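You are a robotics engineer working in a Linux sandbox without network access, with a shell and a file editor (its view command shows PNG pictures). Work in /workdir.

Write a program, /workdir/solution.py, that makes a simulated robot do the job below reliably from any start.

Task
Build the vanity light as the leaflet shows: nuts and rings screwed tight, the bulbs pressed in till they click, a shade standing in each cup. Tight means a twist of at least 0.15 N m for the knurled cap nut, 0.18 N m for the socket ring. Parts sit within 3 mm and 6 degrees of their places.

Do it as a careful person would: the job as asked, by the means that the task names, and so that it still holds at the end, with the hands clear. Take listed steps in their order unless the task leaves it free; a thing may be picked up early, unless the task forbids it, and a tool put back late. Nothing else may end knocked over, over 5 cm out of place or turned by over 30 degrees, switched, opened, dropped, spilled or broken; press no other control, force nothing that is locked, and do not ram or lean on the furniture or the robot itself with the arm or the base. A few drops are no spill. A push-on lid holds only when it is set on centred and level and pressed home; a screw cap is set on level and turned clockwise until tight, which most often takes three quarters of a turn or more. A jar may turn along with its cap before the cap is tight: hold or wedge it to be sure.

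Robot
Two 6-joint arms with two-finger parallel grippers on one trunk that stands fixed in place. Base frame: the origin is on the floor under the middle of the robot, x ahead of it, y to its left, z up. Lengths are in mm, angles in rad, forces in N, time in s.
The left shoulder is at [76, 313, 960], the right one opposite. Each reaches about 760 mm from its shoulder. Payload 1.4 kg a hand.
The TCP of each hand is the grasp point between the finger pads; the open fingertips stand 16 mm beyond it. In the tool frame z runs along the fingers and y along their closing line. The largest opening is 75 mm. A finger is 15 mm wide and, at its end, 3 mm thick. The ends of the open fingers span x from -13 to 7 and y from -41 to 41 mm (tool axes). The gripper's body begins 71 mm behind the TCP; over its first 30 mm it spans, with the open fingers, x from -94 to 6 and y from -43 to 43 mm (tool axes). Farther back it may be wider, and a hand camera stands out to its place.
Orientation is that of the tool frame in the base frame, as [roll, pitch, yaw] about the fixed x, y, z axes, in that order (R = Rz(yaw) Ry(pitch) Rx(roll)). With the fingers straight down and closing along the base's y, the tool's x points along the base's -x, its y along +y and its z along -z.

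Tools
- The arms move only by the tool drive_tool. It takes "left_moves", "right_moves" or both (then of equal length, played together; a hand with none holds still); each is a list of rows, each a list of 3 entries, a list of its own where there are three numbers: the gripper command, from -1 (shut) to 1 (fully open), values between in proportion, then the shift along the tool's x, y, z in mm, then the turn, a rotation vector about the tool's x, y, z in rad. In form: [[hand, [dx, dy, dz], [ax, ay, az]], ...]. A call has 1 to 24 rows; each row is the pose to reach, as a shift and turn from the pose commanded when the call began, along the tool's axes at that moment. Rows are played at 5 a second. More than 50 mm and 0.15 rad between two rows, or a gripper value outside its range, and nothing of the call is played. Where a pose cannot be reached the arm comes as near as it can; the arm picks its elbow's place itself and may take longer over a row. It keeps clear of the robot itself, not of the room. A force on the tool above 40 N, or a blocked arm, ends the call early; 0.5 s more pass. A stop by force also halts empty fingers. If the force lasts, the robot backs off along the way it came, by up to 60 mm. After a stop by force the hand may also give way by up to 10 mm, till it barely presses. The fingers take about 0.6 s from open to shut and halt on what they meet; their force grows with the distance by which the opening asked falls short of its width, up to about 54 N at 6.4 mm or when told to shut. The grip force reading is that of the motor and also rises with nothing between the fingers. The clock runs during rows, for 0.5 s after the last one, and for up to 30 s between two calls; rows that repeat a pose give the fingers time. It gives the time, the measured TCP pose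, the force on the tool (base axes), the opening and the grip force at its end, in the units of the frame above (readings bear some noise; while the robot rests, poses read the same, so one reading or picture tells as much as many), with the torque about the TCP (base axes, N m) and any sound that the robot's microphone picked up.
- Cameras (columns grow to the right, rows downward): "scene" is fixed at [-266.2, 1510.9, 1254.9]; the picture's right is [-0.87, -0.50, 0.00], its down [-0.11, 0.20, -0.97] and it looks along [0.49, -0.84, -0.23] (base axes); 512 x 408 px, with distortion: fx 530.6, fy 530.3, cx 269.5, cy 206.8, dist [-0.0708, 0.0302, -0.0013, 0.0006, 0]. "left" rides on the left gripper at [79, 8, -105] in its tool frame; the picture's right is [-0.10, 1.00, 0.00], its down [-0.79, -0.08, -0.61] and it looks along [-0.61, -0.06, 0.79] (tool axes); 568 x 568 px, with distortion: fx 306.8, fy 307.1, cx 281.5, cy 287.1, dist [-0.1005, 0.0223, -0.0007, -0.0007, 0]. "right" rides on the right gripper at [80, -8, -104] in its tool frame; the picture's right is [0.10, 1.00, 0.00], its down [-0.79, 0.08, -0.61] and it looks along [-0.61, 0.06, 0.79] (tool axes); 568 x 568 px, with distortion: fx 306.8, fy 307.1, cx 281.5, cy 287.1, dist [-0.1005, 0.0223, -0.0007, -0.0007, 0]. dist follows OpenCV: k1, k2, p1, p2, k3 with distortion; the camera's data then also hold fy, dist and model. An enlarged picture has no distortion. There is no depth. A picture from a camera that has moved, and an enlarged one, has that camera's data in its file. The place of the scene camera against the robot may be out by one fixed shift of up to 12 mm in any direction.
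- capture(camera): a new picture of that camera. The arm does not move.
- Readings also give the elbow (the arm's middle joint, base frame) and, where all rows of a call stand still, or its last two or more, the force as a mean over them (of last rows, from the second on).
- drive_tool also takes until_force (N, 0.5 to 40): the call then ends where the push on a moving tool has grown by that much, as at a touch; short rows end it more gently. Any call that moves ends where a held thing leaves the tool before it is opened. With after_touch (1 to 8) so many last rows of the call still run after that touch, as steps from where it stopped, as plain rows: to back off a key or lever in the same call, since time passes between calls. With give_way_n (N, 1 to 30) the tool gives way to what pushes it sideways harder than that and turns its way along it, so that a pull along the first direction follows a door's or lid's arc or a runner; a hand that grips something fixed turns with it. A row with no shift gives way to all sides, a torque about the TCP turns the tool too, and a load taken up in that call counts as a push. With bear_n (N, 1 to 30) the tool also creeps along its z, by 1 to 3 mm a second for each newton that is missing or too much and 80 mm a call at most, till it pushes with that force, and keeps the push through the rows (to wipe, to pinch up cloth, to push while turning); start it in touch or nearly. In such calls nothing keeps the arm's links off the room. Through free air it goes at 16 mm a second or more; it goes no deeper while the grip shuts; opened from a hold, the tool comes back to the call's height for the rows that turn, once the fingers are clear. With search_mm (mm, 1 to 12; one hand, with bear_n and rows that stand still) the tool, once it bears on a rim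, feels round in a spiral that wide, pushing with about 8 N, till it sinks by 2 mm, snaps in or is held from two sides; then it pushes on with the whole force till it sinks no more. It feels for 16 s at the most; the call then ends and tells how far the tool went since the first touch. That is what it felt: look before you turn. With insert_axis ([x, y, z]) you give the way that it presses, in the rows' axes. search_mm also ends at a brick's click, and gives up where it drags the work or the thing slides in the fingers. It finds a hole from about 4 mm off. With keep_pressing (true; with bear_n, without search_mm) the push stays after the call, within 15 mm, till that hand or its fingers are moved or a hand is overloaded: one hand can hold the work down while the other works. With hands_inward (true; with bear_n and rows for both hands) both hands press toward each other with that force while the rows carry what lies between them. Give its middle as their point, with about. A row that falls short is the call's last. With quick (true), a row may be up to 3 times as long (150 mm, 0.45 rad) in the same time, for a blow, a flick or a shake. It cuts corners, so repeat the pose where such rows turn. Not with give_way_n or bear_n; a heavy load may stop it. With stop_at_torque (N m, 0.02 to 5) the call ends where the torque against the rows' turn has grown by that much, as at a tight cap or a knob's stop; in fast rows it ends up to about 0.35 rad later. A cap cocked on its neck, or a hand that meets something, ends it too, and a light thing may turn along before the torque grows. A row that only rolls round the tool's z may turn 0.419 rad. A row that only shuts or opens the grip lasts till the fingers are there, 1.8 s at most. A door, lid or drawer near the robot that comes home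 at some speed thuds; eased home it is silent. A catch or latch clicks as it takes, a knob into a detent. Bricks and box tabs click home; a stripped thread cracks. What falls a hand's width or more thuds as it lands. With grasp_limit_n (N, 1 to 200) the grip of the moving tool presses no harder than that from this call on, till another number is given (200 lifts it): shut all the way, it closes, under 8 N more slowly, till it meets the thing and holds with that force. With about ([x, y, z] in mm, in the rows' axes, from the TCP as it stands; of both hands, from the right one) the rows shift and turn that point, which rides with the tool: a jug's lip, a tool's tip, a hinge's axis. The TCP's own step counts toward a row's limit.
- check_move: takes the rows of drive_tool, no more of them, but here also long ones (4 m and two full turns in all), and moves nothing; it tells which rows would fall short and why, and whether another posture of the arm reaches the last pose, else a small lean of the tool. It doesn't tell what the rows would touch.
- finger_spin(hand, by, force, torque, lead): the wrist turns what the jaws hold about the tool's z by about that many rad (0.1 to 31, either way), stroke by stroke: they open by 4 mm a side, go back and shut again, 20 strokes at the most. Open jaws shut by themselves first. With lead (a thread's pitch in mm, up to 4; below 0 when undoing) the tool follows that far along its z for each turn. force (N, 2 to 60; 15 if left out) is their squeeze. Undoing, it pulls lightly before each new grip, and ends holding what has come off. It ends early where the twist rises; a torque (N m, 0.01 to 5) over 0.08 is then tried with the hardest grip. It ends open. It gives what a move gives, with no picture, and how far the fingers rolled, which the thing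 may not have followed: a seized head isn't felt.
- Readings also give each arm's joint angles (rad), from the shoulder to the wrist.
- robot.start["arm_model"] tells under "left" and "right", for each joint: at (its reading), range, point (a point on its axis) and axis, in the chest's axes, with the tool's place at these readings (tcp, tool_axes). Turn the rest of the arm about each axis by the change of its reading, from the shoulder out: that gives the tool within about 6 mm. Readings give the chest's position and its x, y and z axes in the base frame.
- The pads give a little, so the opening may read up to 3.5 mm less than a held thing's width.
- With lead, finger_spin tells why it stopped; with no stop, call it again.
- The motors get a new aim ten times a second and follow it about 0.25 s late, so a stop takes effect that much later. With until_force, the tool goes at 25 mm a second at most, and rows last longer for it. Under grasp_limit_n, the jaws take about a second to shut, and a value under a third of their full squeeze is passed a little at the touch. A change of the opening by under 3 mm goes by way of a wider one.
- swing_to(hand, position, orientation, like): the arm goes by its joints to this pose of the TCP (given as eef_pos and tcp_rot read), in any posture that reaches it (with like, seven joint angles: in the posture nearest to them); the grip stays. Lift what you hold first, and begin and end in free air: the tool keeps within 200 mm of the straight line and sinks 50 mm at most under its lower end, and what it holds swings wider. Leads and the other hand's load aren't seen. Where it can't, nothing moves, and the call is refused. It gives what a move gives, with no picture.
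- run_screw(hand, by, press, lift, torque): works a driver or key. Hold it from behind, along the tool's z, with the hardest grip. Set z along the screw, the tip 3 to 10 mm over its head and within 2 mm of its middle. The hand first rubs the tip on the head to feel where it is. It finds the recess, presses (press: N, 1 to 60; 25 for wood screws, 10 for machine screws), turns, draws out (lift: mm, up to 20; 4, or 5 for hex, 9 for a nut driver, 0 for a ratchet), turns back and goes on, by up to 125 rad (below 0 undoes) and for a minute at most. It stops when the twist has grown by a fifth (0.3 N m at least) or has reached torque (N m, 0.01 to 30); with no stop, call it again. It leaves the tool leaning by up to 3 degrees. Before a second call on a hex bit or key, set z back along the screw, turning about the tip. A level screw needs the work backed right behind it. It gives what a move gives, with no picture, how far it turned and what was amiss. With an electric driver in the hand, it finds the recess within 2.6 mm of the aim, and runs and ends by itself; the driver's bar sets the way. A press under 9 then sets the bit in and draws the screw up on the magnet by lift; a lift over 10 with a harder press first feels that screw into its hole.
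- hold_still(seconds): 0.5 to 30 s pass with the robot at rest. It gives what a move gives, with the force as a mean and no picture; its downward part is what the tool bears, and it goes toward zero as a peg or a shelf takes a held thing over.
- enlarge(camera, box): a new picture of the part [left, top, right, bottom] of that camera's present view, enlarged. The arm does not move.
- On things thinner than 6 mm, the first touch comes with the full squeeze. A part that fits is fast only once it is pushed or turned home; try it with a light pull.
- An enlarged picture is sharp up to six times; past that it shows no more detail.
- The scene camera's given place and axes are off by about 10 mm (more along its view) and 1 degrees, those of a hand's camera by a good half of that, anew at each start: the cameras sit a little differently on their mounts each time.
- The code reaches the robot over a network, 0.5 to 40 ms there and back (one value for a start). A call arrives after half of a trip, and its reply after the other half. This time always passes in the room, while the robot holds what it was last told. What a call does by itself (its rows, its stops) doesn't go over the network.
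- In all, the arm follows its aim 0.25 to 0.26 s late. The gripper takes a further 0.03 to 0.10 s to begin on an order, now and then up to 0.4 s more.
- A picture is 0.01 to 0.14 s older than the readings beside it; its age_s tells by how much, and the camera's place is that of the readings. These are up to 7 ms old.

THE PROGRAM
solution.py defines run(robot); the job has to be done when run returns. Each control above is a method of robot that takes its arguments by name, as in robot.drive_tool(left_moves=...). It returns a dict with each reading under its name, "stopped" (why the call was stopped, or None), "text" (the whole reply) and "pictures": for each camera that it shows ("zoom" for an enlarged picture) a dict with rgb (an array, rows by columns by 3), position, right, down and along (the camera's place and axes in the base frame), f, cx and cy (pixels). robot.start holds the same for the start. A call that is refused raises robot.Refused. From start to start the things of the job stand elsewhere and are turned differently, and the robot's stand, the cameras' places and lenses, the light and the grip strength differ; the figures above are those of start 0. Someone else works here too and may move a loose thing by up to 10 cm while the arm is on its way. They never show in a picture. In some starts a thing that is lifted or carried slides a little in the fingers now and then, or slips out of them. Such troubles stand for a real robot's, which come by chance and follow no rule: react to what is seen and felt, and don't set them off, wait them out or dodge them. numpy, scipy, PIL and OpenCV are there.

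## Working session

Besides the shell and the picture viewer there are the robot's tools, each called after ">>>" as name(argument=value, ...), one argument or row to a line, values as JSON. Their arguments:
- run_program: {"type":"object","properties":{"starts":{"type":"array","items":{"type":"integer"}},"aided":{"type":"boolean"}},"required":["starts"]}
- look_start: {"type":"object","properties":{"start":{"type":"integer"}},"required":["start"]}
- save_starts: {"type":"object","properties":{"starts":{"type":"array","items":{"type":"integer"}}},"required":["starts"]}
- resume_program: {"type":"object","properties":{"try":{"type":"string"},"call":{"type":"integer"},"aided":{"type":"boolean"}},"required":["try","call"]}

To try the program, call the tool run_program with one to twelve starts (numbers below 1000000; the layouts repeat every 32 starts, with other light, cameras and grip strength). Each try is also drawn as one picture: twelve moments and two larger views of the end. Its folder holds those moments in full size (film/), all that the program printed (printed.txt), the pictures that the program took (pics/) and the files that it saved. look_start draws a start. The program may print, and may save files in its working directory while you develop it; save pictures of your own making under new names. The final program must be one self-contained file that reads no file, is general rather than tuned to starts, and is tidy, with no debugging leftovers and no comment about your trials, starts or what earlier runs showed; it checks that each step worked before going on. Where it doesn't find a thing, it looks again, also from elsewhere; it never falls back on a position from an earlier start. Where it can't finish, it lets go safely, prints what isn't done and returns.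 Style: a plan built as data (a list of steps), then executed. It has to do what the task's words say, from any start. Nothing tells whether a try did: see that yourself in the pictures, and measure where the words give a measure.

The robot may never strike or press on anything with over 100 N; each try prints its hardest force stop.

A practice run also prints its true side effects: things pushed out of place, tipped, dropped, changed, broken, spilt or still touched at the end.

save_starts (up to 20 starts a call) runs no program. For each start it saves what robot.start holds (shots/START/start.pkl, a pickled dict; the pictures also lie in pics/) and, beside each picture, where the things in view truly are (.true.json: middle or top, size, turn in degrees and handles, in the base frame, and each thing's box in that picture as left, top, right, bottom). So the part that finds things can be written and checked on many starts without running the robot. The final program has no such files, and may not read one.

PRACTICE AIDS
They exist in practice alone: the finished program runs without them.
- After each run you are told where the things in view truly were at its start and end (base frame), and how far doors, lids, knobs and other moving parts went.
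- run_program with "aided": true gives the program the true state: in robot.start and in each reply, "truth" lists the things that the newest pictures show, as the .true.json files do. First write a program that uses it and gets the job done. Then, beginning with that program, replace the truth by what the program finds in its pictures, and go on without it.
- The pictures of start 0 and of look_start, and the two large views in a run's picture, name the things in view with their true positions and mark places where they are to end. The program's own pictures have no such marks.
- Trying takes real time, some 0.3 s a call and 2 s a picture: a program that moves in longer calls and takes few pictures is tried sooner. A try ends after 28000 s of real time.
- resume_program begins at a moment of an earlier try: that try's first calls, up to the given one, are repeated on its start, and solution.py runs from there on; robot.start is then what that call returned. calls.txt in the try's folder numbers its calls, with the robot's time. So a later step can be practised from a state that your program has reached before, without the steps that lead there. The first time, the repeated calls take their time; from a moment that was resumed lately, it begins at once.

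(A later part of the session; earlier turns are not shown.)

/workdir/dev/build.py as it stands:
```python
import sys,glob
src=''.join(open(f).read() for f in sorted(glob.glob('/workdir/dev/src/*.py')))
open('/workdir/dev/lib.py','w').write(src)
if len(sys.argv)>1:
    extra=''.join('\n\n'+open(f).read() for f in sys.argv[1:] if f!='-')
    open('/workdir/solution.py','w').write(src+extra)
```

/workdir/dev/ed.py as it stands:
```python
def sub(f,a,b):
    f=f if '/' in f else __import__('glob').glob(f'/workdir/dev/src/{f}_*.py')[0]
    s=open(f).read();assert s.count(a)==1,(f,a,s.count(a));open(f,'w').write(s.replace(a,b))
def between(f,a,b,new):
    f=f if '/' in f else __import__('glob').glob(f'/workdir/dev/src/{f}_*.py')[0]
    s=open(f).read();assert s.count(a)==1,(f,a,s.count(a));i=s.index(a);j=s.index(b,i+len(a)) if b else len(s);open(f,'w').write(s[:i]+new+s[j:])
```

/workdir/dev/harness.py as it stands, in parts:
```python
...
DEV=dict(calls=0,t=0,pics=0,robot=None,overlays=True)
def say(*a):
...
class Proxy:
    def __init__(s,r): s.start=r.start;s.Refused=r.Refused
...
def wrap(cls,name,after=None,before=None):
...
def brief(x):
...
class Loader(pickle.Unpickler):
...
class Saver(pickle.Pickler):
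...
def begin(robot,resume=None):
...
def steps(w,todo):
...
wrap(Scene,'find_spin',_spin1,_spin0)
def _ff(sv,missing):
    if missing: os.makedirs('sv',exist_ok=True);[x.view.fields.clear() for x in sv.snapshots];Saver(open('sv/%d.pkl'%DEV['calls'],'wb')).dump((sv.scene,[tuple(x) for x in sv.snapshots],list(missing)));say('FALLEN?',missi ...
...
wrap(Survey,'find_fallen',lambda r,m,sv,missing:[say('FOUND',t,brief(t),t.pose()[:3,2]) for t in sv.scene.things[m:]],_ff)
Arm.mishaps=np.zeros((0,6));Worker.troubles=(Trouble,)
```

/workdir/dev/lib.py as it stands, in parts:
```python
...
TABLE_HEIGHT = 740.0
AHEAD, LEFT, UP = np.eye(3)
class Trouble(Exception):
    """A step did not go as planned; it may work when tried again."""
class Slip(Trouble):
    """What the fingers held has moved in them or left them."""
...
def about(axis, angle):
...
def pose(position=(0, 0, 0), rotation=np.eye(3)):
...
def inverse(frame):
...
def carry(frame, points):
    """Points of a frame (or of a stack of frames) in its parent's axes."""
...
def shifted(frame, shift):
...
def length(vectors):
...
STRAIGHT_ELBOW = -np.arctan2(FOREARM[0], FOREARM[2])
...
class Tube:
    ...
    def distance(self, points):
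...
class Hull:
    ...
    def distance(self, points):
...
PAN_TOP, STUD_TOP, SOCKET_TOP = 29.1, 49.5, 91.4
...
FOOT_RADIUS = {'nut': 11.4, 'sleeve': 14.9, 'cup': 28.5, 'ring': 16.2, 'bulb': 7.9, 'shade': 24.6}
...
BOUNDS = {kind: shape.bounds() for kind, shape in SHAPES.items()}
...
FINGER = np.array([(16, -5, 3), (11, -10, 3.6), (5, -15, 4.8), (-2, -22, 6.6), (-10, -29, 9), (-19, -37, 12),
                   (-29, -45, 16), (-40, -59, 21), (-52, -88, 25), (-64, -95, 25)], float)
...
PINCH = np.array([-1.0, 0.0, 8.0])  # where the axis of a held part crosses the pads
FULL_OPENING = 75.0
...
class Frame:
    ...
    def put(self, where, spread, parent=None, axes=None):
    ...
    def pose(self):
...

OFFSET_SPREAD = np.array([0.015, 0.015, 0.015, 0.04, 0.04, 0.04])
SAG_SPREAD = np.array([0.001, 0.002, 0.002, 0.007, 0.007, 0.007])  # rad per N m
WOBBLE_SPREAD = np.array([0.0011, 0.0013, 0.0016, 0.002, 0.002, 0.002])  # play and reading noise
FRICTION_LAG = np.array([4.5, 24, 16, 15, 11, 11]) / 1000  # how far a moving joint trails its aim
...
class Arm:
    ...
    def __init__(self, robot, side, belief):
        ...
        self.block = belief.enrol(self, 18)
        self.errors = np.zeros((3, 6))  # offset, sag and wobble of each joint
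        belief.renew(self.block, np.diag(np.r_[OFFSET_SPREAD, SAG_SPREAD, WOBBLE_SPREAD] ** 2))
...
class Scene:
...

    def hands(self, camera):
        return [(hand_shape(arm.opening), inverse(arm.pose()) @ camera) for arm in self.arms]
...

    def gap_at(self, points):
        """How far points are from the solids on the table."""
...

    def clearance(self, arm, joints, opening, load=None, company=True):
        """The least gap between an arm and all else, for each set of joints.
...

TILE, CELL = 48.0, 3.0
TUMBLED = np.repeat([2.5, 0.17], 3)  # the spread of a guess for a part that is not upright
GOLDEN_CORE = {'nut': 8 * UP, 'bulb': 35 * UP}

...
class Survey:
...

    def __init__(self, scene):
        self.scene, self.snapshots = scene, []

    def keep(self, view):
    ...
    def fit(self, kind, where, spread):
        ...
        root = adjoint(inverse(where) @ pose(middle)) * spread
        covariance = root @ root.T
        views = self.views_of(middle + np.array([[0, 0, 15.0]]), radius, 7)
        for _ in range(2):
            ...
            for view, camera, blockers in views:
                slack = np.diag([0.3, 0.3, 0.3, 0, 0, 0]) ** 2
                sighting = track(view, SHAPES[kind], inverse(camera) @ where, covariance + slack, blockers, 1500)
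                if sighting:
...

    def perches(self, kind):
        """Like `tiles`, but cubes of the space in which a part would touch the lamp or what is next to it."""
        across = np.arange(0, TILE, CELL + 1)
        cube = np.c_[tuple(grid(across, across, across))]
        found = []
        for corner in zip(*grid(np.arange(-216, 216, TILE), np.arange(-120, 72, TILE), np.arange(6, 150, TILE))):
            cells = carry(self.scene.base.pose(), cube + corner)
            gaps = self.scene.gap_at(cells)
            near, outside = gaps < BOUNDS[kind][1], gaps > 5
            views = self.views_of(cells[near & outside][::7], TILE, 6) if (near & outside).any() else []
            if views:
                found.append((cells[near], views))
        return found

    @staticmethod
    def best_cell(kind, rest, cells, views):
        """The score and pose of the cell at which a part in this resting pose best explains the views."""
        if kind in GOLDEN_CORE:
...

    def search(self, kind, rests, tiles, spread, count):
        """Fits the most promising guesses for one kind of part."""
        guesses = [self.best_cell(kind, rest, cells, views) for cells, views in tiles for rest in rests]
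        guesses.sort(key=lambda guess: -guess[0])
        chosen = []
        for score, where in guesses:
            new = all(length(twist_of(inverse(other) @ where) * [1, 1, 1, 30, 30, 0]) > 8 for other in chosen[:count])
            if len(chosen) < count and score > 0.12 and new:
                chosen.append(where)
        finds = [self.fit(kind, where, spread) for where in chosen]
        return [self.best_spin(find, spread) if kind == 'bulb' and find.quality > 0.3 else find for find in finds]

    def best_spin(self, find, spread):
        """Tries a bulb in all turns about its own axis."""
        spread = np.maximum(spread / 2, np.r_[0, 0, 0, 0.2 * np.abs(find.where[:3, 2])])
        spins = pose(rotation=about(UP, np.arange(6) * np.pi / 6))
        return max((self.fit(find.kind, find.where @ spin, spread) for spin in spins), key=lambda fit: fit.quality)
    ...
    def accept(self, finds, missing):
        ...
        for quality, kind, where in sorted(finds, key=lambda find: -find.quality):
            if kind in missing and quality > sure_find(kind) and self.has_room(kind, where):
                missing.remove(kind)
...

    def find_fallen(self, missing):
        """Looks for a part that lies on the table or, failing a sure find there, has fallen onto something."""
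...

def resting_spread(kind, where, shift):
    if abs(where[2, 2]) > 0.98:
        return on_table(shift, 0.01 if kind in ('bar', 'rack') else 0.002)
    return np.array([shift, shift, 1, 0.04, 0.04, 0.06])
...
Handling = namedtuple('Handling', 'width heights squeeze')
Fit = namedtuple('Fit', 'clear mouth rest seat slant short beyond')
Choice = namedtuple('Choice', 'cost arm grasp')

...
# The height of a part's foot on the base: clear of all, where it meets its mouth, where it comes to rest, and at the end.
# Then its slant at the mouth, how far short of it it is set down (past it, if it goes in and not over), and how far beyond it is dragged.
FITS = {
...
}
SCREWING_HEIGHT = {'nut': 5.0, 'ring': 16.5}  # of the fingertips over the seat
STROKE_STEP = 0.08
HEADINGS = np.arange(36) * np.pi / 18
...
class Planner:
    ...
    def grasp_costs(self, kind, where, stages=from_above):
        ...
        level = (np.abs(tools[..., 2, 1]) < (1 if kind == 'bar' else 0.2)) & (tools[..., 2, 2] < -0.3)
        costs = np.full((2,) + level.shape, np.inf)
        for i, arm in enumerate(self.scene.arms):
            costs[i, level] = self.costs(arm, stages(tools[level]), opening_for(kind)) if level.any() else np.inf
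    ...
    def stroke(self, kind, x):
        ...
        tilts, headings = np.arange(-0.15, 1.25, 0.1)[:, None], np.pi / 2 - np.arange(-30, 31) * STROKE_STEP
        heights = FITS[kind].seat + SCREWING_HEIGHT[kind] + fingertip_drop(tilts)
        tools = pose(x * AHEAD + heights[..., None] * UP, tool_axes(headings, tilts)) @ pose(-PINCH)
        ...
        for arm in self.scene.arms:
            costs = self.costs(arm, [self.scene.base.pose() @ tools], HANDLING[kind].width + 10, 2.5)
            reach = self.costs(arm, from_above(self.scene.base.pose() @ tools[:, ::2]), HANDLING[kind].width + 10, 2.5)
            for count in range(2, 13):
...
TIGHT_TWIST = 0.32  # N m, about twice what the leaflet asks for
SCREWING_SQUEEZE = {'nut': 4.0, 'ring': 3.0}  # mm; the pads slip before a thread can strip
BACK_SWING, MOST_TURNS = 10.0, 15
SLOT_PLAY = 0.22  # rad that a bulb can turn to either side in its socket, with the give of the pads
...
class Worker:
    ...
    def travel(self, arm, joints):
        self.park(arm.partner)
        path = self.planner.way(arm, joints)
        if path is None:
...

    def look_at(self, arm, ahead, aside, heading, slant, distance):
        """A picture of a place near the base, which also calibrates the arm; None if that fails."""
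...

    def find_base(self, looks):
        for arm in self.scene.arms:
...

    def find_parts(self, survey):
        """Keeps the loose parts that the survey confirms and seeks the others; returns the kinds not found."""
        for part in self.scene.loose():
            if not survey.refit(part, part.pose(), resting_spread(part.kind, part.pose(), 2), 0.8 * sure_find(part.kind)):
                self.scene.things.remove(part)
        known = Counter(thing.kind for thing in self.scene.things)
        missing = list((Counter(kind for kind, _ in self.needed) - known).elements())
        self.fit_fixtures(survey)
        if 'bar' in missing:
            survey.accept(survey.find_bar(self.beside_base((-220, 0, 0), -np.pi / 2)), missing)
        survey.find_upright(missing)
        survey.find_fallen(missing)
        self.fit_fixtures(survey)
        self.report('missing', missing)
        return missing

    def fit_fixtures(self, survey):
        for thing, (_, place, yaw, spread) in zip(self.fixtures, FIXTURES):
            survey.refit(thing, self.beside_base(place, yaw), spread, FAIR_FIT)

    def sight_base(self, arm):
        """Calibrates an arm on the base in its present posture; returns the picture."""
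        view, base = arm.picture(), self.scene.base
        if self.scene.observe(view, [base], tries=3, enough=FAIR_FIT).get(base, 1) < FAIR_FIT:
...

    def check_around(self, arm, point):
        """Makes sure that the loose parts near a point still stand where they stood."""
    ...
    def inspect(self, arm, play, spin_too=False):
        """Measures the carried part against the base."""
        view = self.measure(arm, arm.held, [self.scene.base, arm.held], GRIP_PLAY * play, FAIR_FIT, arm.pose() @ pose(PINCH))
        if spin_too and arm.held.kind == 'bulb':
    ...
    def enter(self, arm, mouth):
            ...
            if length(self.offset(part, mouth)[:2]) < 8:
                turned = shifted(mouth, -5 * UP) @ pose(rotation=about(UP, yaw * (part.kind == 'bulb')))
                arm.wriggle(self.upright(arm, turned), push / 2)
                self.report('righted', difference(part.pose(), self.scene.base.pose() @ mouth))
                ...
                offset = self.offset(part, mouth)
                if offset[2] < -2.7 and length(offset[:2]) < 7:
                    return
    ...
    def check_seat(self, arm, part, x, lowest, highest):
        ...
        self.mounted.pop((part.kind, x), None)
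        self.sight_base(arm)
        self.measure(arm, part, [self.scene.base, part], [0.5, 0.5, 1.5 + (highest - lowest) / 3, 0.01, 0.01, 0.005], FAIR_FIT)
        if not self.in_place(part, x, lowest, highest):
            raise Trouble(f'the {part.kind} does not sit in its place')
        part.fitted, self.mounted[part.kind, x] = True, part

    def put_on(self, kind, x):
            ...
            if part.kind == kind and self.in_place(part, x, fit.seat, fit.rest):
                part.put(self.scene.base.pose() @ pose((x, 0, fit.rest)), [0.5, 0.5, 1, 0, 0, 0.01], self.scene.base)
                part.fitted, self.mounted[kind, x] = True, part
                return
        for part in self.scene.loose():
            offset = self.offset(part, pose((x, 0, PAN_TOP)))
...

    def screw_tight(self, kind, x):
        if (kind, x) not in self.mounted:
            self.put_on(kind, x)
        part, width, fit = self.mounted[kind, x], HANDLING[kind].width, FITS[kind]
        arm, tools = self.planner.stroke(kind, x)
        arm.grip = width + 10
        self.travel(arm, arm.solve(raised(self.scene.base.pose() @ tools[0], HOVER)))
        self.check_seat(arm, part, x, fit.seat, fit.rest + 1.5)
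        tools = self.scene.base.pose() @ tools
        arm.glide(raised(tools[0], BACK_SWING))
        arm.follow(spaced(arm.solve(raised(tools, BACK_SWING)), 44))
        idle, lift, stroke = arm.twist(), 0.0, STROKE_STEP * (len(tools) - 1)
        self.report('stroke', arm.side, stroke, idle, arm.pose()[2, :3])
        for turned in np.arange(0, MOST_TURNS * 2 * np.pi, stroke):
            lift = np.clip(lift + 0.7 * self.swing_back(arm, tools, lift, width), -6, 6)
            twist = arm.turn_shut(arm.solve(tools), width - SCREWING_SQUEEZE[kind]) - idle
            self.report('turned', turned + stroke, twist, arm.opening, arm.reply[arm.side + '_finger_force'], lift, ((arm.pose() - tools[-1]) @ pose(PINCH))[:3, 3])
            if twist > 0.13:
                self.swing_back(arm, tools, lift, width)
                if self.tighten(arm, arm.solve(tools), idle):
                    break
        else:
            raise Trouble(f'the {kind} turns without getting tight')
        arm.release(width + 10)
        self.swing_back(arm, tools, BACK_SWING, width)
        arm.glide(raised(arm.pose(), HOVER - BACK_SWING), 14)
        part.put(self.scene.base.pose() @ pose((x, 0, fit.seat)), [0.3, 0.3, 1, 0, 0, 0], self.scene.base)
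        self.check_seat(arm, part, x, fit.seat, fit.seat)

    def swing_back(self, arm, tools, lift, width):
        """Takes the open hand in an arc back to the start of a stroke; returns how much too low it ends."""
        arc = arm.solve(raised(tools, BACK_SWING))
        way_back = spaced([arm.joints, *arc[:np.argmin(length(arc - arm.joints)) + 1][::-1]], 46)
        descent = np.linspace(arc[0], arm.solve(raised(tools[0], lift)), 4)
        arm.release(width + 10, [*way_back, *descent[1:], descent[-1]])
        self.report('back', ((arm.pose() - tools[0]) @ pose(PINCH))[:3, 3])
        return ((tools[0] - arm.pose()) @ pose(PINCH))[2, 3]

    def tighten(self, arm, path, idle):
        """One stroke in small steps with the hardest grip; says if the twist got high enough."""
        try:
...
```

```bash
cd /workdir/dev; grep -a ">> choice" ../runs/032_start12/log.txt | head -5 | cut -c1-100; cat > p9.py <<'E'
exec(open('/workdir/dev/off.py').read())
import re,glob
for run,start in ((32,12),(32,7),(29,0),(29,14),(32,1)):
  log=open('/workdir/runs/%03d_start%d/log.txt'%(run,start)).read();out=[]
  for m in re.finditer(r'(\d+) +[\d.]+ STEP \d+ put on the (\w+) at ([+-]\d+)',log):
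    w=load(run,start,int(m.group(1)));s=w.scene;kind,x=m.group(2),float(m.group(3))
    for a in s.arms: a.mishaps=np.zeros((0,6))
    try: part,(cost,arm,grasp)=w.planner.choose(kind,[x])
    except Trouble: out.append(kind+' none');continue
    where,stages=w.planner.placement(kind,x)
    sp=spins_of(kind);st=stages(where@sp@grasp);c=w.planner.costs(arm,st,opening_for(kind));J=arm.solve(np.array(st))[:,c.argmin()]
    out.append('%s%+d %s c%.0f t%.1f b%.2f'%(kind[:3],x,arm.side[0],cost,np.arccos(-st[0][c.argmin()][2,2]),(J[:,2]-STRAIGHT_ELBOW).min()))
  print(run,start,'%d'%s.base.pose()[0,3],' | '.join(out))
E
time python3 p9.py
```

```text
  58  137.7   >> choice right 3.81 34.38 [25.34 -0.   19.66] 
 101  208.3   >> choice right 4.15 34.38 [25.34 -0.   19.66] 
 127  253.5   >> choice left 0.85 34.38 [-5.02  1.83 20.16] 
 195  370.1   >> choice left 0.51 34.38 [-4.63  2.67 20.16] 
 291  655.4   >> choice right 0.44 34.38 [-5.02 -1.83 20.16] 
32 12 539 bar+0 r c4 t0.6 b0.50 | nut-55 r c1 t0.7 b1.13 | nut+55 r c0 t0.6 b1.26 | sle+0 r c0 t0.7 b1.29 | sle-110 l c0 t0.6 b1.23 | sle+110 r c0 t0.6 b1.32 | cup+0 l c1 t0.7 b1.12 | cup-110 l c1 t0.6 b1.23 | cup+110 r c1 t0.7 b1.54 | rin+0 r c0 t0.7 b1.27 | rin-110 l c1 t0.6 b1.20 | rin+110 r c0 t0.6 b1.31 | bul+0 r c0 t0.6 b0.98 | bul-110 l c0 t0.6 b1.16 | bul+110 r c1 t0.4 b1.02 | sha+0 l c1 t0.9 b1.17 | sha-110 l c0 t0.7 b1.25 | sha+110 r c0 t0.6 b1.09
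32 7 581 bar+0 r c7 t0.6 b0.29 | nut-55 r c1 t0.7 b1.19 | nut+55 r c1 t0.4 b0.97 | sle+0 r c0 t0.7 b1.28 | sle-110 l c0 t0.7 b0.98 | sle+110 r c0 t0.6 b1.24 | cup+0 r c1 t0.7 b1.29 | cup-110 l c0 t0.7 b0.97 | cup+110 r c1 t0.7 b1.47 | rin+0 r c1 t0.6 b1.01 | rin-110 l c1 t0.9 b1.21
29 0 590 bar+0 l c13 t0.0 b0.00 | nut-55 l c1 t0.6 b0.94 | nut+55 r c1 t0.7 b1.13 | sle+0 l c1 t0.7 b1.00 | sle-110 l c1 t0.6 b1.04 | sle+110 r c0 t0.7 b1.23 | cup+0 l c0 t0.7 b1.00 | cup-110 l c1 t0.6 b1.04 | cup+110 l c2 t1.0 b1.02 | rin+0 l c1 t0.9 b1.23 | rin-110 l c1 t0.6 b1.01 | rin+110 r c1 t0.7 b1.20 | bul+0 l c1 t0.7 b0.96 | bul-110 l c0 t0.7 b1.25 | bul+110 r c1 t0.7 b1.07 | sha+0 l c1 t0.9 b1.06 | sha-110 l c0 t0.9 b1.33 | sha+110 r c1 t0.7 b1.00
29 14 640 bar+0 l c17 t0.2 b-0.01 | nut-55 l c1 t0.7 b0.69 | nut+55 r c1 t0.7 b0.80 | sle+0 r c2 t0.9 b0.85 | sle-110 l c1 t0.7 b0.84 | sle+110 r c1 t0.7 b0.84 | cup+0 l c1 t1.0 b0.99
32 1 488 bar+0 l c1 t0.4 b0.90 | nut-55 l c0 t0.3 b1.21 | nut+55 r c0 t0.6 b1.22 | sle+0 l c0 t0.4 b1.24 | sle-110 l c1 t0.1 b0.98 | sle+110 r c0 t0.6 b1.41 | cup+0 l c0 t0.6 b1.47 | cup-110 l c0 t0.3 b1.25 | cup+110 r c0 t0.4 b1.17 | rin+0 l c0 t0.4 b1.21 | rin-110 l c0 t0.4 b1.45 | rin+110 l c1 t0.7 b1.32 | bul+0 l c0 t0.4 b1.18 | bul-110 l c0 t0.3 b1.18 | bul+110 r c0 t0.6 b1.34 | sha+0 l c0 t0.6 b1.23 | sha-110 l c0 t0.4 b1.22 | sha+110 r c0 t0.6 b1.18
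real	0m46.070s
user	0m45.803s
sys	0m0.863s
```

```bash
cd /workdir/dev; cp -r src src_v6; cat > _e.py <<'E'
from ed import *
# arm priors
sub('e',"""OFFSET_SPREAD = np.array([0.015, 0.015, 0.015, 0.04, 0.04, 0.04])
SAG_SPREAD = np.array([0.001, 0.002, 0.002, 0.007, 0.007, 0.007])  # rad per N m
""","""OFFSET_SPREAD = np.array([0.015, 0.015, 0.015, 0.045, 0.045, 0.045])
SAG = np.array([1, 1, 0.7, 8.5, 12, 4]) / 1000  # rad per N m, beyond what the motors read
SAG_SPREAD = np.array([0.5, 0.5, 0.8, 3, 5, 7]) / 1000
""")
sub('e',"self.errors = np.zeros((3, 6))  # offset, sag and wobble of each joint","self.errors = np.outer([0, 1, 0], SAG)  # offset, sag and wobble of each joint")
# scene
sub('f','''    def hands(self, camera):''','''    def fitted(self, *kinds):
        return [thing for thing in self.things if thing.fitted and thing.kind in kinds]

    def landmarks(self):
        """What shows best where the lamp is: its cups, and then the base."""
        return self.fitted('cup') + [self.base]

    def hands(self, camera):''')
between('f','    def gap_at(self, points):','    def clearance(','''    def gap_at(self, points, things=None):
        """How far points are from some solids, by default from all on the table."""
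        gaps = [thing.shape.distance(carry(inverse(thing.pose()), points.reshape(-1, 3)))
                for thing in things or self.things if things or thing is not self.table]
        return np.min(gaps, 0).reshape(points.shape[:-1])

    def beside(self, points, parts):
        """How far points are from the space in and over some standing parts."""
        gaps = [length((points - part.middle())[..., :2]) - FOOT_RADIUS[part.kind] for part in parts if part.kind in FOOT_RADIUS]
        return np.min([np.full(points.shape[:-1], np.inf)] + gaps, 0)

    def room_at(self, points):
        return np.minimum(self.gap_at(points), self.beside(points, self.things))

''')
# survey
sub('g','''    def __init__(self, scene):
        self.scene, self.snapshots = scene, []
''','''    def __init__(self, scene, slack=0.3):
        """The cameras' places may be off by about `slack` mm."""
        self.scene, self.snapshots = scene, []
        self.slack = np.diag([slack, slack, slack, 0, 0, 0]) ** 2
''')
sub('g','''        covariance = root @ root.T
        views =''','''        covariance, slack = root @ root.T, self.slack
        views =''')
sub('g','''                slack = np.diag([0.3, 0.3, 0.3, 0, 0, 0]) ** 2
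''','')
between('g','    def perches(self, kind):','    @staticmethod','''    def perches(self, kind):
        """Like `tiles`, but cubes of the space in which a part would touch the lamp or the rack."""
        across = np.arange(0, TILE, CELL + 1)
        cube = np.c_[tuple(grid(across, across, across))]
        solids = [thing for thing in self.scene.things if thing.fitted or thing.kind in ('base', 'rack')]
        found = []
        for corner in zip(*grid(np.arange(-216, 216, TILE), np.arange(-120, 72, TILE), np.arange(6, 150, TILE))):
            cells = carry(self.scene.base.pose(), cube + corner)
            gaps = self.scene.gap_at(cells, solids)
            near = (gaps < BOUNDS[kind][1]) & (self.scene.beside(cells, self.scene.loose()) > 3)
            outside = cells[near & (gaps > 5)]
            views = self.views_of(outside[::7], TILE, 6) if len(outside) else []
            if views:
                found.append((cells[near], views))
        return found

''')
between('g','    def search(self, kind, rests','    def best_spin(','''    def search(self, kind, rests, tiles, spread, count):
        """Fits the most promising guesses for one kind of part, only a few at any one place."""
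        guesses = [self.best_cell(kind, rest, cells, views) for cells, views in tiles for rest in rests]
        guesses.sort(key=lambda guess: -guess[0])
        chosen, middles, axes = [], np.zeros((0, 3)), np.zeros((0, 3))
        for score, where in guesses:
            middle = carry(where, BOUNDS[kind][0])
            gaps = length(middles - middle)
            new = (np.hypot(gaps, 30 * length(axes - where[:3, 2])) > 8).all() and (gaps < 15).sum() < 4
            if new and len(chosen) < count and score > 0.12:
                chosen.append(where)
                middles, axes = np.vstack([middles, middle]), np.vstack([axes, where[:3, 2]])
        finds = [self.fit(kind, where, spread) for where in chosen]
        return [self.best_spin(find, spread) if kind == 'bulb' and find.quality > 0.3 else find for find in finds]

''')
between('g','    def find_fallen(self, missing):','def resting_spread(','''    def suspects(self, kind):
        """The likeliest places of a part that has fallen: first on the table, then on the lamp."""
        tried = np.zeros((0, 3))
        for rests, perched in (([np.eye(4)] + fallen_poses(kind), False), (perched_poses(kind), True)):
            finds = self.search(kind, rests, self.perches(kind) if perched else self.tiles(), TUMBLED, 24)
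            enough = len(tried) + 3
            for find in sorted(finds, key=lambda find: -find.quality):
                middle = carry(find.where, BOUNDS[kind][0])
                new = len(tried) < enough and (length(tried - middle) > 15).all()
                if new and find.quality > FAIR_FIT and self.has_room(kind, find.where):
                    tried = np.vstack([tried, middle])
                    yield find

    def find_attitudes(self, suspect):
        """Fits a part in all attitudes at the place where it is suspected."""
        kind, middle = suspect.kind, carry(suspect.where, BOUNDS[suspect.kind][0])
        attitudes = [suspect.where] + [shifted(where, middle) for where in perched_poses(kind) if kind == 'nut']
        finds = [self.fit(kind, where, TUMBLED) for where in attitudes]
        return [self.best_spin(find, TUMBLED / 3) for find in finds] if kind == 'bulb' else finds


def is_upright(where):
    return abs(where[2, 2]) > 0.98


''')
sub('g',"if abs(where[2, 2]) > 0.98:\n        return on_table","if is_upright(where):\n        return on_table")
sub('g',"quality > sure_find(kind) and","quality > SURVEY_FIT and")
sub('g',"TILE, CELL = 48.0, 3.0\n","TILE, CELL = 48.0, 3.0\nSURVEY_FIT = 0.45\n")
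# planner
sub('h','''        costs = np.full((2,) + level.shape, np.inf)
''','''        shut_tips = carry(tools, FINGER[0, 0] * UP + np.outer([-0.5, 0.5], LEFT) * HANDLING[kind].width)
        level &= self.scene.gap_at(shut_tips, [self.scene.table]).min(-1) > LEAST_GAP
        costs = np.full((2,) + level.shape, np.inf)
''')
sub('h',"SCREWING_HEIGHT = {'nut': 5.0, 'ring': 16.5}  # of the fingertips over the seat\n","""# The fingertips' height over the seat, the opening between strokes, and one at which the pads slip before a thread can strip.
SCREWING = {'nut': Screwing(5.0, 32.8, 18.8), 'ring': Screwing(16.5, 47.0, 29.3)}
""")
sub('h',"Choice = namedtuple(","Screwing = namedtuple('Screwing', 'height apart shut')\nChoice = namedtuple(")
sub('h',"SCREWING_HEIGHT[kind]","SCREWING[kind].height")
sub('h',"[self.scene.base.pose() @ tools], HANDLING[kind].width + 10, 2.5)","[self.scene.base.pose() @ tools], SCREWING[kind].apart, 2.5)")
sub('h',"tools[:, ::2]), HANDLING[kind].width + 10, 2.5)","tools[:, ::2]), SCREWING[kind].apart, 2.5)")
# skills
sub('i',"SCREWING_SQUEEZE = {'nut': 4.0, 'ring': 3.0}  # mm; the pads slip before a thread can strip\n","")
between('i','    def look_at(self, arm, ahead','    def find_base(','''    def look_at(self, arm, target, heading, slant, distance):
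        """A picture of a place, which also calibrates the arm on the base; None if that fails."""
        joints = self.planner.viewpoint(arm, target, heading * arm.sign, slant, distance, TABLE_HEIGHT + 160)
        if joints is None or self.planner.way(arm, joints) is None:
            return None
        arm.grip = FULL_OPENING
        self.travel(arm, joints)
        view = arm.picture()
        self.scene.see_fingers(view)
        tries, enough = (2, GOOD_FIT) if arm.calibrated else (30, SURE_FIT)
        arm.calibrated |= self.scene.observe(view, [self.scene.base], 10000, tries, enough).get(self.scene.base, 0) > enough
        return view if arm.calibrated else None

    def look_round(self, arm, looks):
        """Pictures of places near the base, one after the other."""
        self.park(arm.partner)
        for ahead, aside, *look in looks:
            if view := self.look_at(arm, self.beside_base((ahead, aside * arm.sign, 0))[:3, 3], *look):
                yield view

    def look_closely(self, suspect):
        """A survey of enlarged pictures of a suspected part."""
        survey, (middle, radius) = Survey(self.scene, 0.8), BOUNDS[suspect.kind]
        middle = carry(suspect.where, middle)
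        for arm in sorted(self.scene.arms, key=lambda arm: -arm.sign * middle[1]):
            self.park(arm.partner)
            for heading in (-1.2, 0.8, -0.2):
                if len(survey.snapshots) < 3 and self.look_at(arm, middle, heading, 0.6, 280):
                    survey.keep(arm.close_up(middle, 70 + 2 * radius))
            if len(survey.snapshots) > 1:
                break
        return survey

''')
sub('i','''            self.park(arm.partner)
            if any(self.look_at(arm, *look) for look in looks):''','''            if any(self.look_round(arm, looks)):''')
sub('i','''                self.park(arm.partner)
                for view in filter(None, (self.look_at(arm, *look) for look in looks)):''','''                for view in self.look_round(arm, looks):''')
between('i','    def find_parts(self, survey):','    def fit_fixtures(','''    def find_parts(self, survey):
        """Keeps the standing parts that the survey confirms and seeks the others; returns the kinds not found."""
        for part in self.scene.loose():
            where = part.pose()
            if not is_upright(where) or not survey.refit(part, where, resting_spread(part.kind, where, 2), GOOD_FIT):
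                self.scene.things.remove(part)
        known = Counter(thing.kind for thing in self.scene.things)
        missing = list((Counter(kind for kind, _ in self.needed) - known).elements())
        self.fit_fixtures(survey)
        if 'bar' in missing:
            survey.accept(survey.find_bar(self.beside_base((-220, 0, 0), -np.pi / 2)), missing)
        survey.find_upright(missing)
        self.fit_fixtures(survey)
        for kind in sorted(set(missing) & set(FOOT_RADIUS)):
            for suspect in survey.suspects(kind):
                close = self.look_closely(suspect)
                close.accept(close.find_attitudes(suspect), missing)
                if kind not in missing:
                    break
        self.report('missing', missing)
        return missing

''')
between('i','    def sight_base(self, arm):','    def check_around(','''    def sight_lamp(self, arm):
        """Calibrates an arm on the lamp in its present posture."""
        view, landmarks = arm.picture(), self.scene.landmarks()
        for cup in landmarks[:-1]:
            cup.loosen(on_table(0.3) * [1, 1, 0, 0, 0, 0])
        if max(self.scene.observe(view, landmarks, tries=3, enough=FAIR_FIT).values(), default=1) < FAIR_FIT:
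            arm.doubt()
            self.scene.observe(view, landmarks, 10000, 12)

''')
sub('i',"self.measure(arm, arm.held, [self.scene.base, arm.held], GRIP_PLAY","self.measure(arm, arm.held, [*self.scene.landmarks(), arm.held], GRIP_PLAY")
sub('i','''        self.sight_base(arm)
        self.measure(arm, part, [self.scene.base, part], [0.5, 0.5, 1.5 + (highest - lowest) / 3, 0.01, 0.01, 0.005], FAIR_FIT)
        if not self.in_place(part, x, lowest, highest):
            raise Trouble(f'the {part.kind} does not sit in its place')
        part.fitted, self.mounted[part.kind, x] = True, part
''','''        self.sight_lamp(arm)
        spread = [0.5, 0.5, 1.5 + (highest - lowest) / 3, 0.01, 0.01, 0.005]
        self.measure(arm, part, [*self.scene.landmarks(), part], spread, FAIR_FIT)
        if not self.in_place(part, x, lowest, highest):
            raise Trouble(f'the {part.kind} does not sit in its place')
        self.note_mounted(part, x, lowest, highest)

    def note_mounted(self, part, x, lowest, highest):
        """Takes a part to stand upright at its place, within the play that it has there."""
        along, across, height = self.offset(part, pose((x, 0, 0)))
        foot = np.clip([x + along, across, height], [x - 0.8, -0.8, lowest], [x + 0.8, 0.8, highest])
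        spread = [0.6, 0.6, 0.2 + (highest - lowest) / 4, 0.003, 0.003, 0.003]
        part.put(self.scene.base.pose() @ pose(foot), spread, self.scene.base)
        part.fitted, self.mounted[part.kind, x] = True, part
''')
sub('i','''                part.put(self.scene.base.pose() @ pose((x, 0, fit.rest)), [0.5, 0.5, 1, 0, 0, 0.01], self.scene.base)
                part.fitted, self.mounted[kind, x] = True, part
                return
''','''                return self.note_mounted(part, x, fit.seat, fit.rest)
''')
sub('i',"        self.sight_base(arm)\n        self.inspect(arm, 2, True)\n        if fit.clear","        self.sight_lamp(arm)\n        self.inspect(arm, 2, True)\n        if fit.clear")
sub('i','''                turned = shifted(mouth, -5 * UP) @ pose(rotation=about(UP, yaw * (part.kind == 'bulb')))
''','''                depth = np.clip(self.offset(part, mouth)[2], -9, -5)
                turned = shifted(mouth, depth * UP) @ pose(rotation=about(UP, yaw * (part.kind == 'bulb')))
''')
sub('i',"if offset[2] < -2.7 and length(offset[:2]) < 7:","if offset[2] < -2.7 and length(offset[:2]) < fit.astray:")
sub('h',"'clear mouth rest seat slant short beyond')","'clear mouth rest seat slant short beyond astray')")
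between('h',"# Then its slant at the mouth","# The fingertips' height","""# Then its slant at the mouth, how far short of it it is set down (past it, if it goes in and not over), how far beyond
# it is dragged, and how far aside it would have to be to sink beside its mouth.
FITS = {
    'bar': Fit(SOCKET_TOP, SOCKET_TOP, 29.8, 29.8, 0.1, 3.5, 11, 20),
    'nut': Fit(STUD_TOP, STUD_TOP, 45.0, 38.7, 0.18, 3.5, 11, 8),
    'sleeve': Fit(SOCKET_TOP, SOCKET_TOP, 38.7, 38.7, 0.14, 3.5, 11, 14),
    'cup': Fit(SOCKET_TOP, SOCKET_TOP, 58.5, 58.5, 0.14, 3.5, 9, 14),
    'ring': Fit(SOCKET_TOP, SOCKET_TOP, 67.0, 62.6, 0.14, 3.5, 11, 14),
    'bulb': Fit(SOCKET_TOP, SOCKET_TOP, 81.0, 81.0, 0.16, -3.0, 8, 7),
    'shade': Fit(135.0, 74.4, 62.3, 62.3, 0.06, -1.5, 8, 7),
}
""")
between('i','    def screw_tight(self, kind, x):','    def tighten(','''    def screw_tight(self, kind, x):
        if (kind, x) not in self.mounted:
            self.put_on(kind, x)
        part, fit, screwing = self.mounted[kind, x], FITS[kind], SCREWING[kind]
        arm, tools = self.planner.stroke(kind, x)
        arm.grip = screwing.apart
        self.travel(arm, arm.solve(raised(self.scene.base.pose() @ tools[0], HOVER)))
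        self.check_seat(arm, part, x, fit.seat, fit.rest + 1.5)
        tools = self.scene.base.pose() @ tools
        arm.glide(raised(tools[0], BACK_SWING))
        arm.follow(spaced(arm.solve(raised(tools, BACK_SWING)), 44))
        idle, lift, stroke = arm.twist(), 0.0, STROKE_STEP * (len(tools) - 1)
        self.report('stroke', arm.side, stroke, idle, arm.pose()[2, :3])
        for _ in np.arange(0, MOST_TURNS * 2 * np.pi, stroke):
            lift = np.clip(lift + 0.7 * self.swing_back(arm, tools, lift, screwing.apart), -6, 6)
            twist = arm.turn_shut(arm.solve(tools), screwing.shut) - idle
            self.report('turned', _ + stroke, twist, arm.opening, arm.reply[arm.side + '_finger_force'], lift, ((arm.pose() - tools[-1]) @ pose(PINCH))[:3, 3])
            if twist > 0.13:
                self.swing_back(arm, tools, lift, screwing.apart)
                if self.tighten(arm, arm.solve(tools), idle):
                    break
        else:
            raise Trouble(f'the {kind} turns without getting tight')
        arm.release(screwing.apart)
        self.swing_back(arm, tools, BACK_SWING, screwing.apart)
        arm.glide(raised(arm.pose(), HOVER - BACK_SWING), 14)
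        part.put(self.scene.base.pose() @ pose((x, 0, fit.seat)), [0.3, 0.3, 1, 0, 0, 0], self.scene.base)
        self.check_seat(arm, part, x, fit.seat, fit.seat)

    def swing_back(self, arm, tools, lift, opening):
        """Takes the open hand in an arc back to the start of a stroke; returns how much too low it ends."""
        arc = arm.solve(raised(tools, BACK_SWING))
        way_back = spaced([arm.joints, *arc[:np.argmin(length(arc - arm.joints)) + 1][::-1]], 46)
        descent = np.linspace(arc[0], arm.solve(raised(tools[0], lift)), 4)
        arm.release(opening, [*way_back, *descent[1:], descent[-1]])
        self.report('back', ((arm.pose() - tools[0]) @ pose(PINCH))[:3, 3])
        if ((arm.pose() - tools[0]) @ pose(PINCH))[2, 3] > max(lift, 0) + 8:  # a finger stands on the part
            arm.glide(raised(tools[0], 2 * BACK_SWING))
            arm.glide(raised(tools[0], lift), 6)
        return ((tools[0] - arm.pose()) @ pose(PINCH))[2, 3]

''')
# harness
between('./harness.py',"def _ff(sv,missing):","Arm.mishaps=",'''def _ff(sv,kind):
    os.makedirs('sv',exist_ok=True);[x.view.fields.clear() for x in sv.snapshots];Saver(open('sv/%d.pkl'%DEV['calls'],'wb')).dump((sv.scene,[tuple(x) for x in sv.snapshots],kind));say('FALLEN?',kind if isinstance(kind,str) else ('suspect',kind.kind,'%.2f'%kind.quality,carry(kind.where,BOUNDS[kind.kind][0]).round(0),kind.where[:3,2]))
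wrap(Survey,'suspects',None,_ff)
wrap(Survey,'find_attitudes',lambda r,m,sv,s:[say('FOUND','%.2f'%f.quality,carry(f.where,BOUNDS[f.kind][0]).round(0),f.where[:3,2],sv.has_room(f.kind,f.where),len(sv.snapshots)) for f in sorted(r,key=lambda f:-f.quality)[:2]],_ff)
''')
E
python3 _e.py && python3 build.py && cat > r3.py <<'E'
exec(open('/workdir/dev/off.py').read())
import glob
for f in ['/workdir/runs/032_start11/sv/124.pkl','/workdir/runs/032_start11/sv/162.pkl']:
    s,sn,missing=Loader(open(f,'rb')).load()
    sv=Survey(s);sv.snapshots=[Snapshot(*x) for x in sn];b=s.base.pose()[:3,3];t0=time.process_time()
    for t in list(s.loose()):
        s.things.remove(t);q=sv.fit(t.kind,t.pose(),resting_spread(t.kind,t.pose(),2));s.things.append(t);print('%s%.2f'%(t.kind[:3],q.quality),end=' ')
    print()
    for q in Survey.suspects.__closure__[2].cell_contents(sv,'nut') if 0 else sv.suspects('nut'): print('%.2f'%q.quality,(carry(q.where,BOUNDS['nut'][0])-b).round(1),q.where[:3,2].round(2),time.process_time()-t0)
E
mkdir -p tmp; cd tmp; python3 ../r3.py
```

```text
sha0.79 sha0.77 cup0.69 sha0.74 cup0.65 cup0.61 sle0.80 rin0.75 rin0.75 sle0.73 rin0.68 sle0.63 nut0.65 bul0.59 bul0.57 bul0.45 
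0.54 [-224.6  270.3    7.4] [-0.08 -0.6  -0.8 ] 11.90523882
0.33 [-101.6  169.3    8.1] [-0.22 -0.85 -0.48] 11.913372959
0.32 [ 183.7  296.     9.9] [ 0.97  0.21 -0.1 ] 11.914863701
0.52 [-7.1 42.9 47.7] [ 0.54 -0.22 -0.81] 25.30486826
sha0.84 sha0.79 cup0.69 sha0.75 cup0.62 cup0.62 sle0.83 rin0.75 rin0.73 sle0.68 rin0.60 sle0.54 nut0.54 bul0.57 bul0.61 bul0.46 
0.35 [ 155.2  283.4   10.8] [-0.57 -0.38 -0.73] 11.392623395000001
0.33 [-226.3  267.6    9.4] [-0.2  -0.7  -0.69] 11.395317888999998
0.32 [-225.7  295.     9.2] [-0.19  0.9  -0.39] 11.396691480000001
0.54 [-10.1  42.5  49.6] [-0.88 -0.47  0.04] 24.906843993000003
```

```bash
cd /workdir/dev; cat > x13.py <<'E'
ATTEMPTS=4
DROP=dict(now=False)
_travel=Worker.travel
def travel(w,arm,joints):
    if arm.held and DROP['now'] and sys._getframe(1).f_code.co_name=='put_on':
        DROP['now']=False;w.park(arm.partner)
        pts=spaced([arm.joints]+w.planner.way(arm,joints),36);n=max(1,round(DROP['rng'].uniform(0.05,1.05)*len(pts)))
        arm.follow(pts[:n]);say('PRINT DROP',brief(arm.held),n,len(pts));arm.set_grip(arm.opening+14);arm.set_grip(0);arm.picture()
        raise Slip('dropped for a test')
    _travel(w,arm,joints)
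Worker.travel=travel
def _lost(r,m,w,sv):
    k=DEV.get('kind')
    say('TRUTH',[(t['name'],t['centre'],t['tilt']) for t in DEV.get('seen',{}).values() if t['name'].endswith(('nut','sleeve','cup','ring','bulb','shade')) and (t['tilt']>8)])
def _seen(r,m,*a,**k):
    for t in DEV.get('truth',[]): DEV.setdefault('seen',{})[t['name']]=t
wrap(Worker,'find_parts',_lost);wrap(Arm,'picture',_seen)
@guarded
def run(robot):
    w,_=begin(robot)
    DROP['rng']=rng=np.random.default_rng(int(os.getcwd().split('start')[-1]))
    w.take_stock();ok=True
    todo=[i for i,s in enumerate(PLAN) if not (s.action==Worker.screw_tight and s.kind=='nut')]
    drops=rng.choice([i for i in todo if PLAN[i].action==Worker.put_on and PLAN[i].kind!='bar'],5,replace=False)
    for i in todo:
        DROP['now']=i in drops
        if not steps(w,[i]): ok=False;break
    for arm in w.scene.arms: w.stand_clear(arm)
    print('END',ok,DEV['t'],'cpu %.0f'%time.process_time())
E
python3 build.py harness.py x13.py; python3 - <<'E'
import json,glob
print(json.load(open(glob.glob('/workdir/shots/0/pics/*scene.true.json')[0]))[:1] if glob.glob('/workdir/shots/0/pics/*scene.true.json') else 'none')
E
grep -a "TRUE" ../runs/032_start1/log.txt | head -2
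```

```text
  40   64.1   >> seat [  54.47 -217.96  -30.04]  TRUE [-218.  -54.] foot 0 tilt 0 yaw -90 BEL [-218.2  -53.4] -0.0
  60  121.2   >> entered [ 0.73  1.16 -8.86  0.86  0.2   0.03] [-0.06 -0.86 -0.5 ] TRUE [ 1.  1.] foot 80 tilt 1 yaw -90 BEL [ 0.8  1.1] 82.5
Traceback (most recent call last):
  File "<stdin>", line 2, in <module>
KeyError: slice(None, 1, None)
```

```bash
cd /workdir/dev; python3 - <<'E'
import json,glob
d=json.load(open(glob.glob('/workdir/shots/0/pics/*scene.true.json')[0]))
for k,v in d.items(): print(k,str(v)[:900])
E
```

```text
time_s 0.0
things [{'name': 'cover bar', 'centre': [380.0, 45.0, 744.0], 'size': [330.0, 56.0, 9.0], 'yaw': -90.0, 'tilt': 0, 'foot_top_z': [740.0, 749.0], 'box': [292, 223, 352, 256]}, {'name': 'stem sleeve', 'centre': [364.0, 270.0, 750.0], 'size': [30.0, 30.0, 20.0], 'yaw': -100.0, 'tilt': 0, 'foot_top_z': [740.0, 760.0], 'box': [290, 253, 302, 263]}, {'name': 'shade cup', 'centre': [435.0, 274.0, 748.0], 'size': [58.0, 58.0, 16.0], 'yaw': -89.0, 'tilt': 0, 'foot_top_z': [740.0, 756.0], 'box': [263, 248, 283, 260]}, {'name': 'opal shade', 'centre': [520.0, -196.0, 782.0], 'size': [49.0, 49.0, 85.0], 'yaw': -145.0, 'tilt': 0, 'foot_top_z': [740.0, 825.0], 'box': [309, 193, 323, 218]}, {'name': 'stem sleeve', 'centre': [461.0, 131.0, 750.0], 'size': [30.0, 30.0, 20.0], 'yaw': -12.0, 'tilt': 0, 'foot_top_z': [740.0, 760.0], 'box': [283, 235, 294, 244]}, {'name': 'shade cup', 'centre': [561.0, 300.0, 748.0
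```

```bash
cd /workdir/dev; cat > _e.py <<'E'
from ed import *
between('./x13.py',"def _lost(","wrap(Worker,'find_parts'",'''def _lost(r,m,w,sv):
    say('TRUTH',[(t['name'].split()[-1],t['centre'],t['tilt']) for t in DEV.pop('seen',{}).values() if t['name'].endswith(('nut','sleeve','cup','ring','bulb','shade')) and (t['tilt']>8 or min(length(np.subtract(t['centre'],p.middle())) for p in w.scene.things)>6)])
def _seen(r,m,arm):
    for t in DEV.get('truth',[]) if not arm.held and arm.grip>74 else []: DEV.setdefault('seen',{})[t['name'],*np.round(np.array(t['centre'])/4)]=t
''')
sub('./x13.py',"        raise Slip('dropped","        DEV.pop('seen',0);raise Slip('dropped")
E
python3 _e.py; python3 build.py harness.py x13.py; python3 -c "
import ast;ast.parse(open('/workdir/solution.py').read())"; sed -i 's/"PRINT|Error|FALLEN|FOUND|/"PRINT|Error|FALLEN|FOUND|TRUTH \\[.+\\]|/' sm; cat sm
```

```text
#!/bin/bash
# usage: sm run : short summary of every start
for d in /workdir/runs/$(printf %03d $1)_start*; do echo "== $(basename $d)"; grep -E "PRINT|Error|FALLEN|FOUND|TRUTH \[.+\]|missing \[.+\]|REFUSED|blocked|force on|out of reach|thud|crack" $d/log.txt | sed 's/\[ */[/g; s/  */ /g' | cut -c1-${W:-150}; awk '/dragged/{d++} / enter /{e++} END{print " enters",e,"drags",d}' $d/log.txt; done
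```

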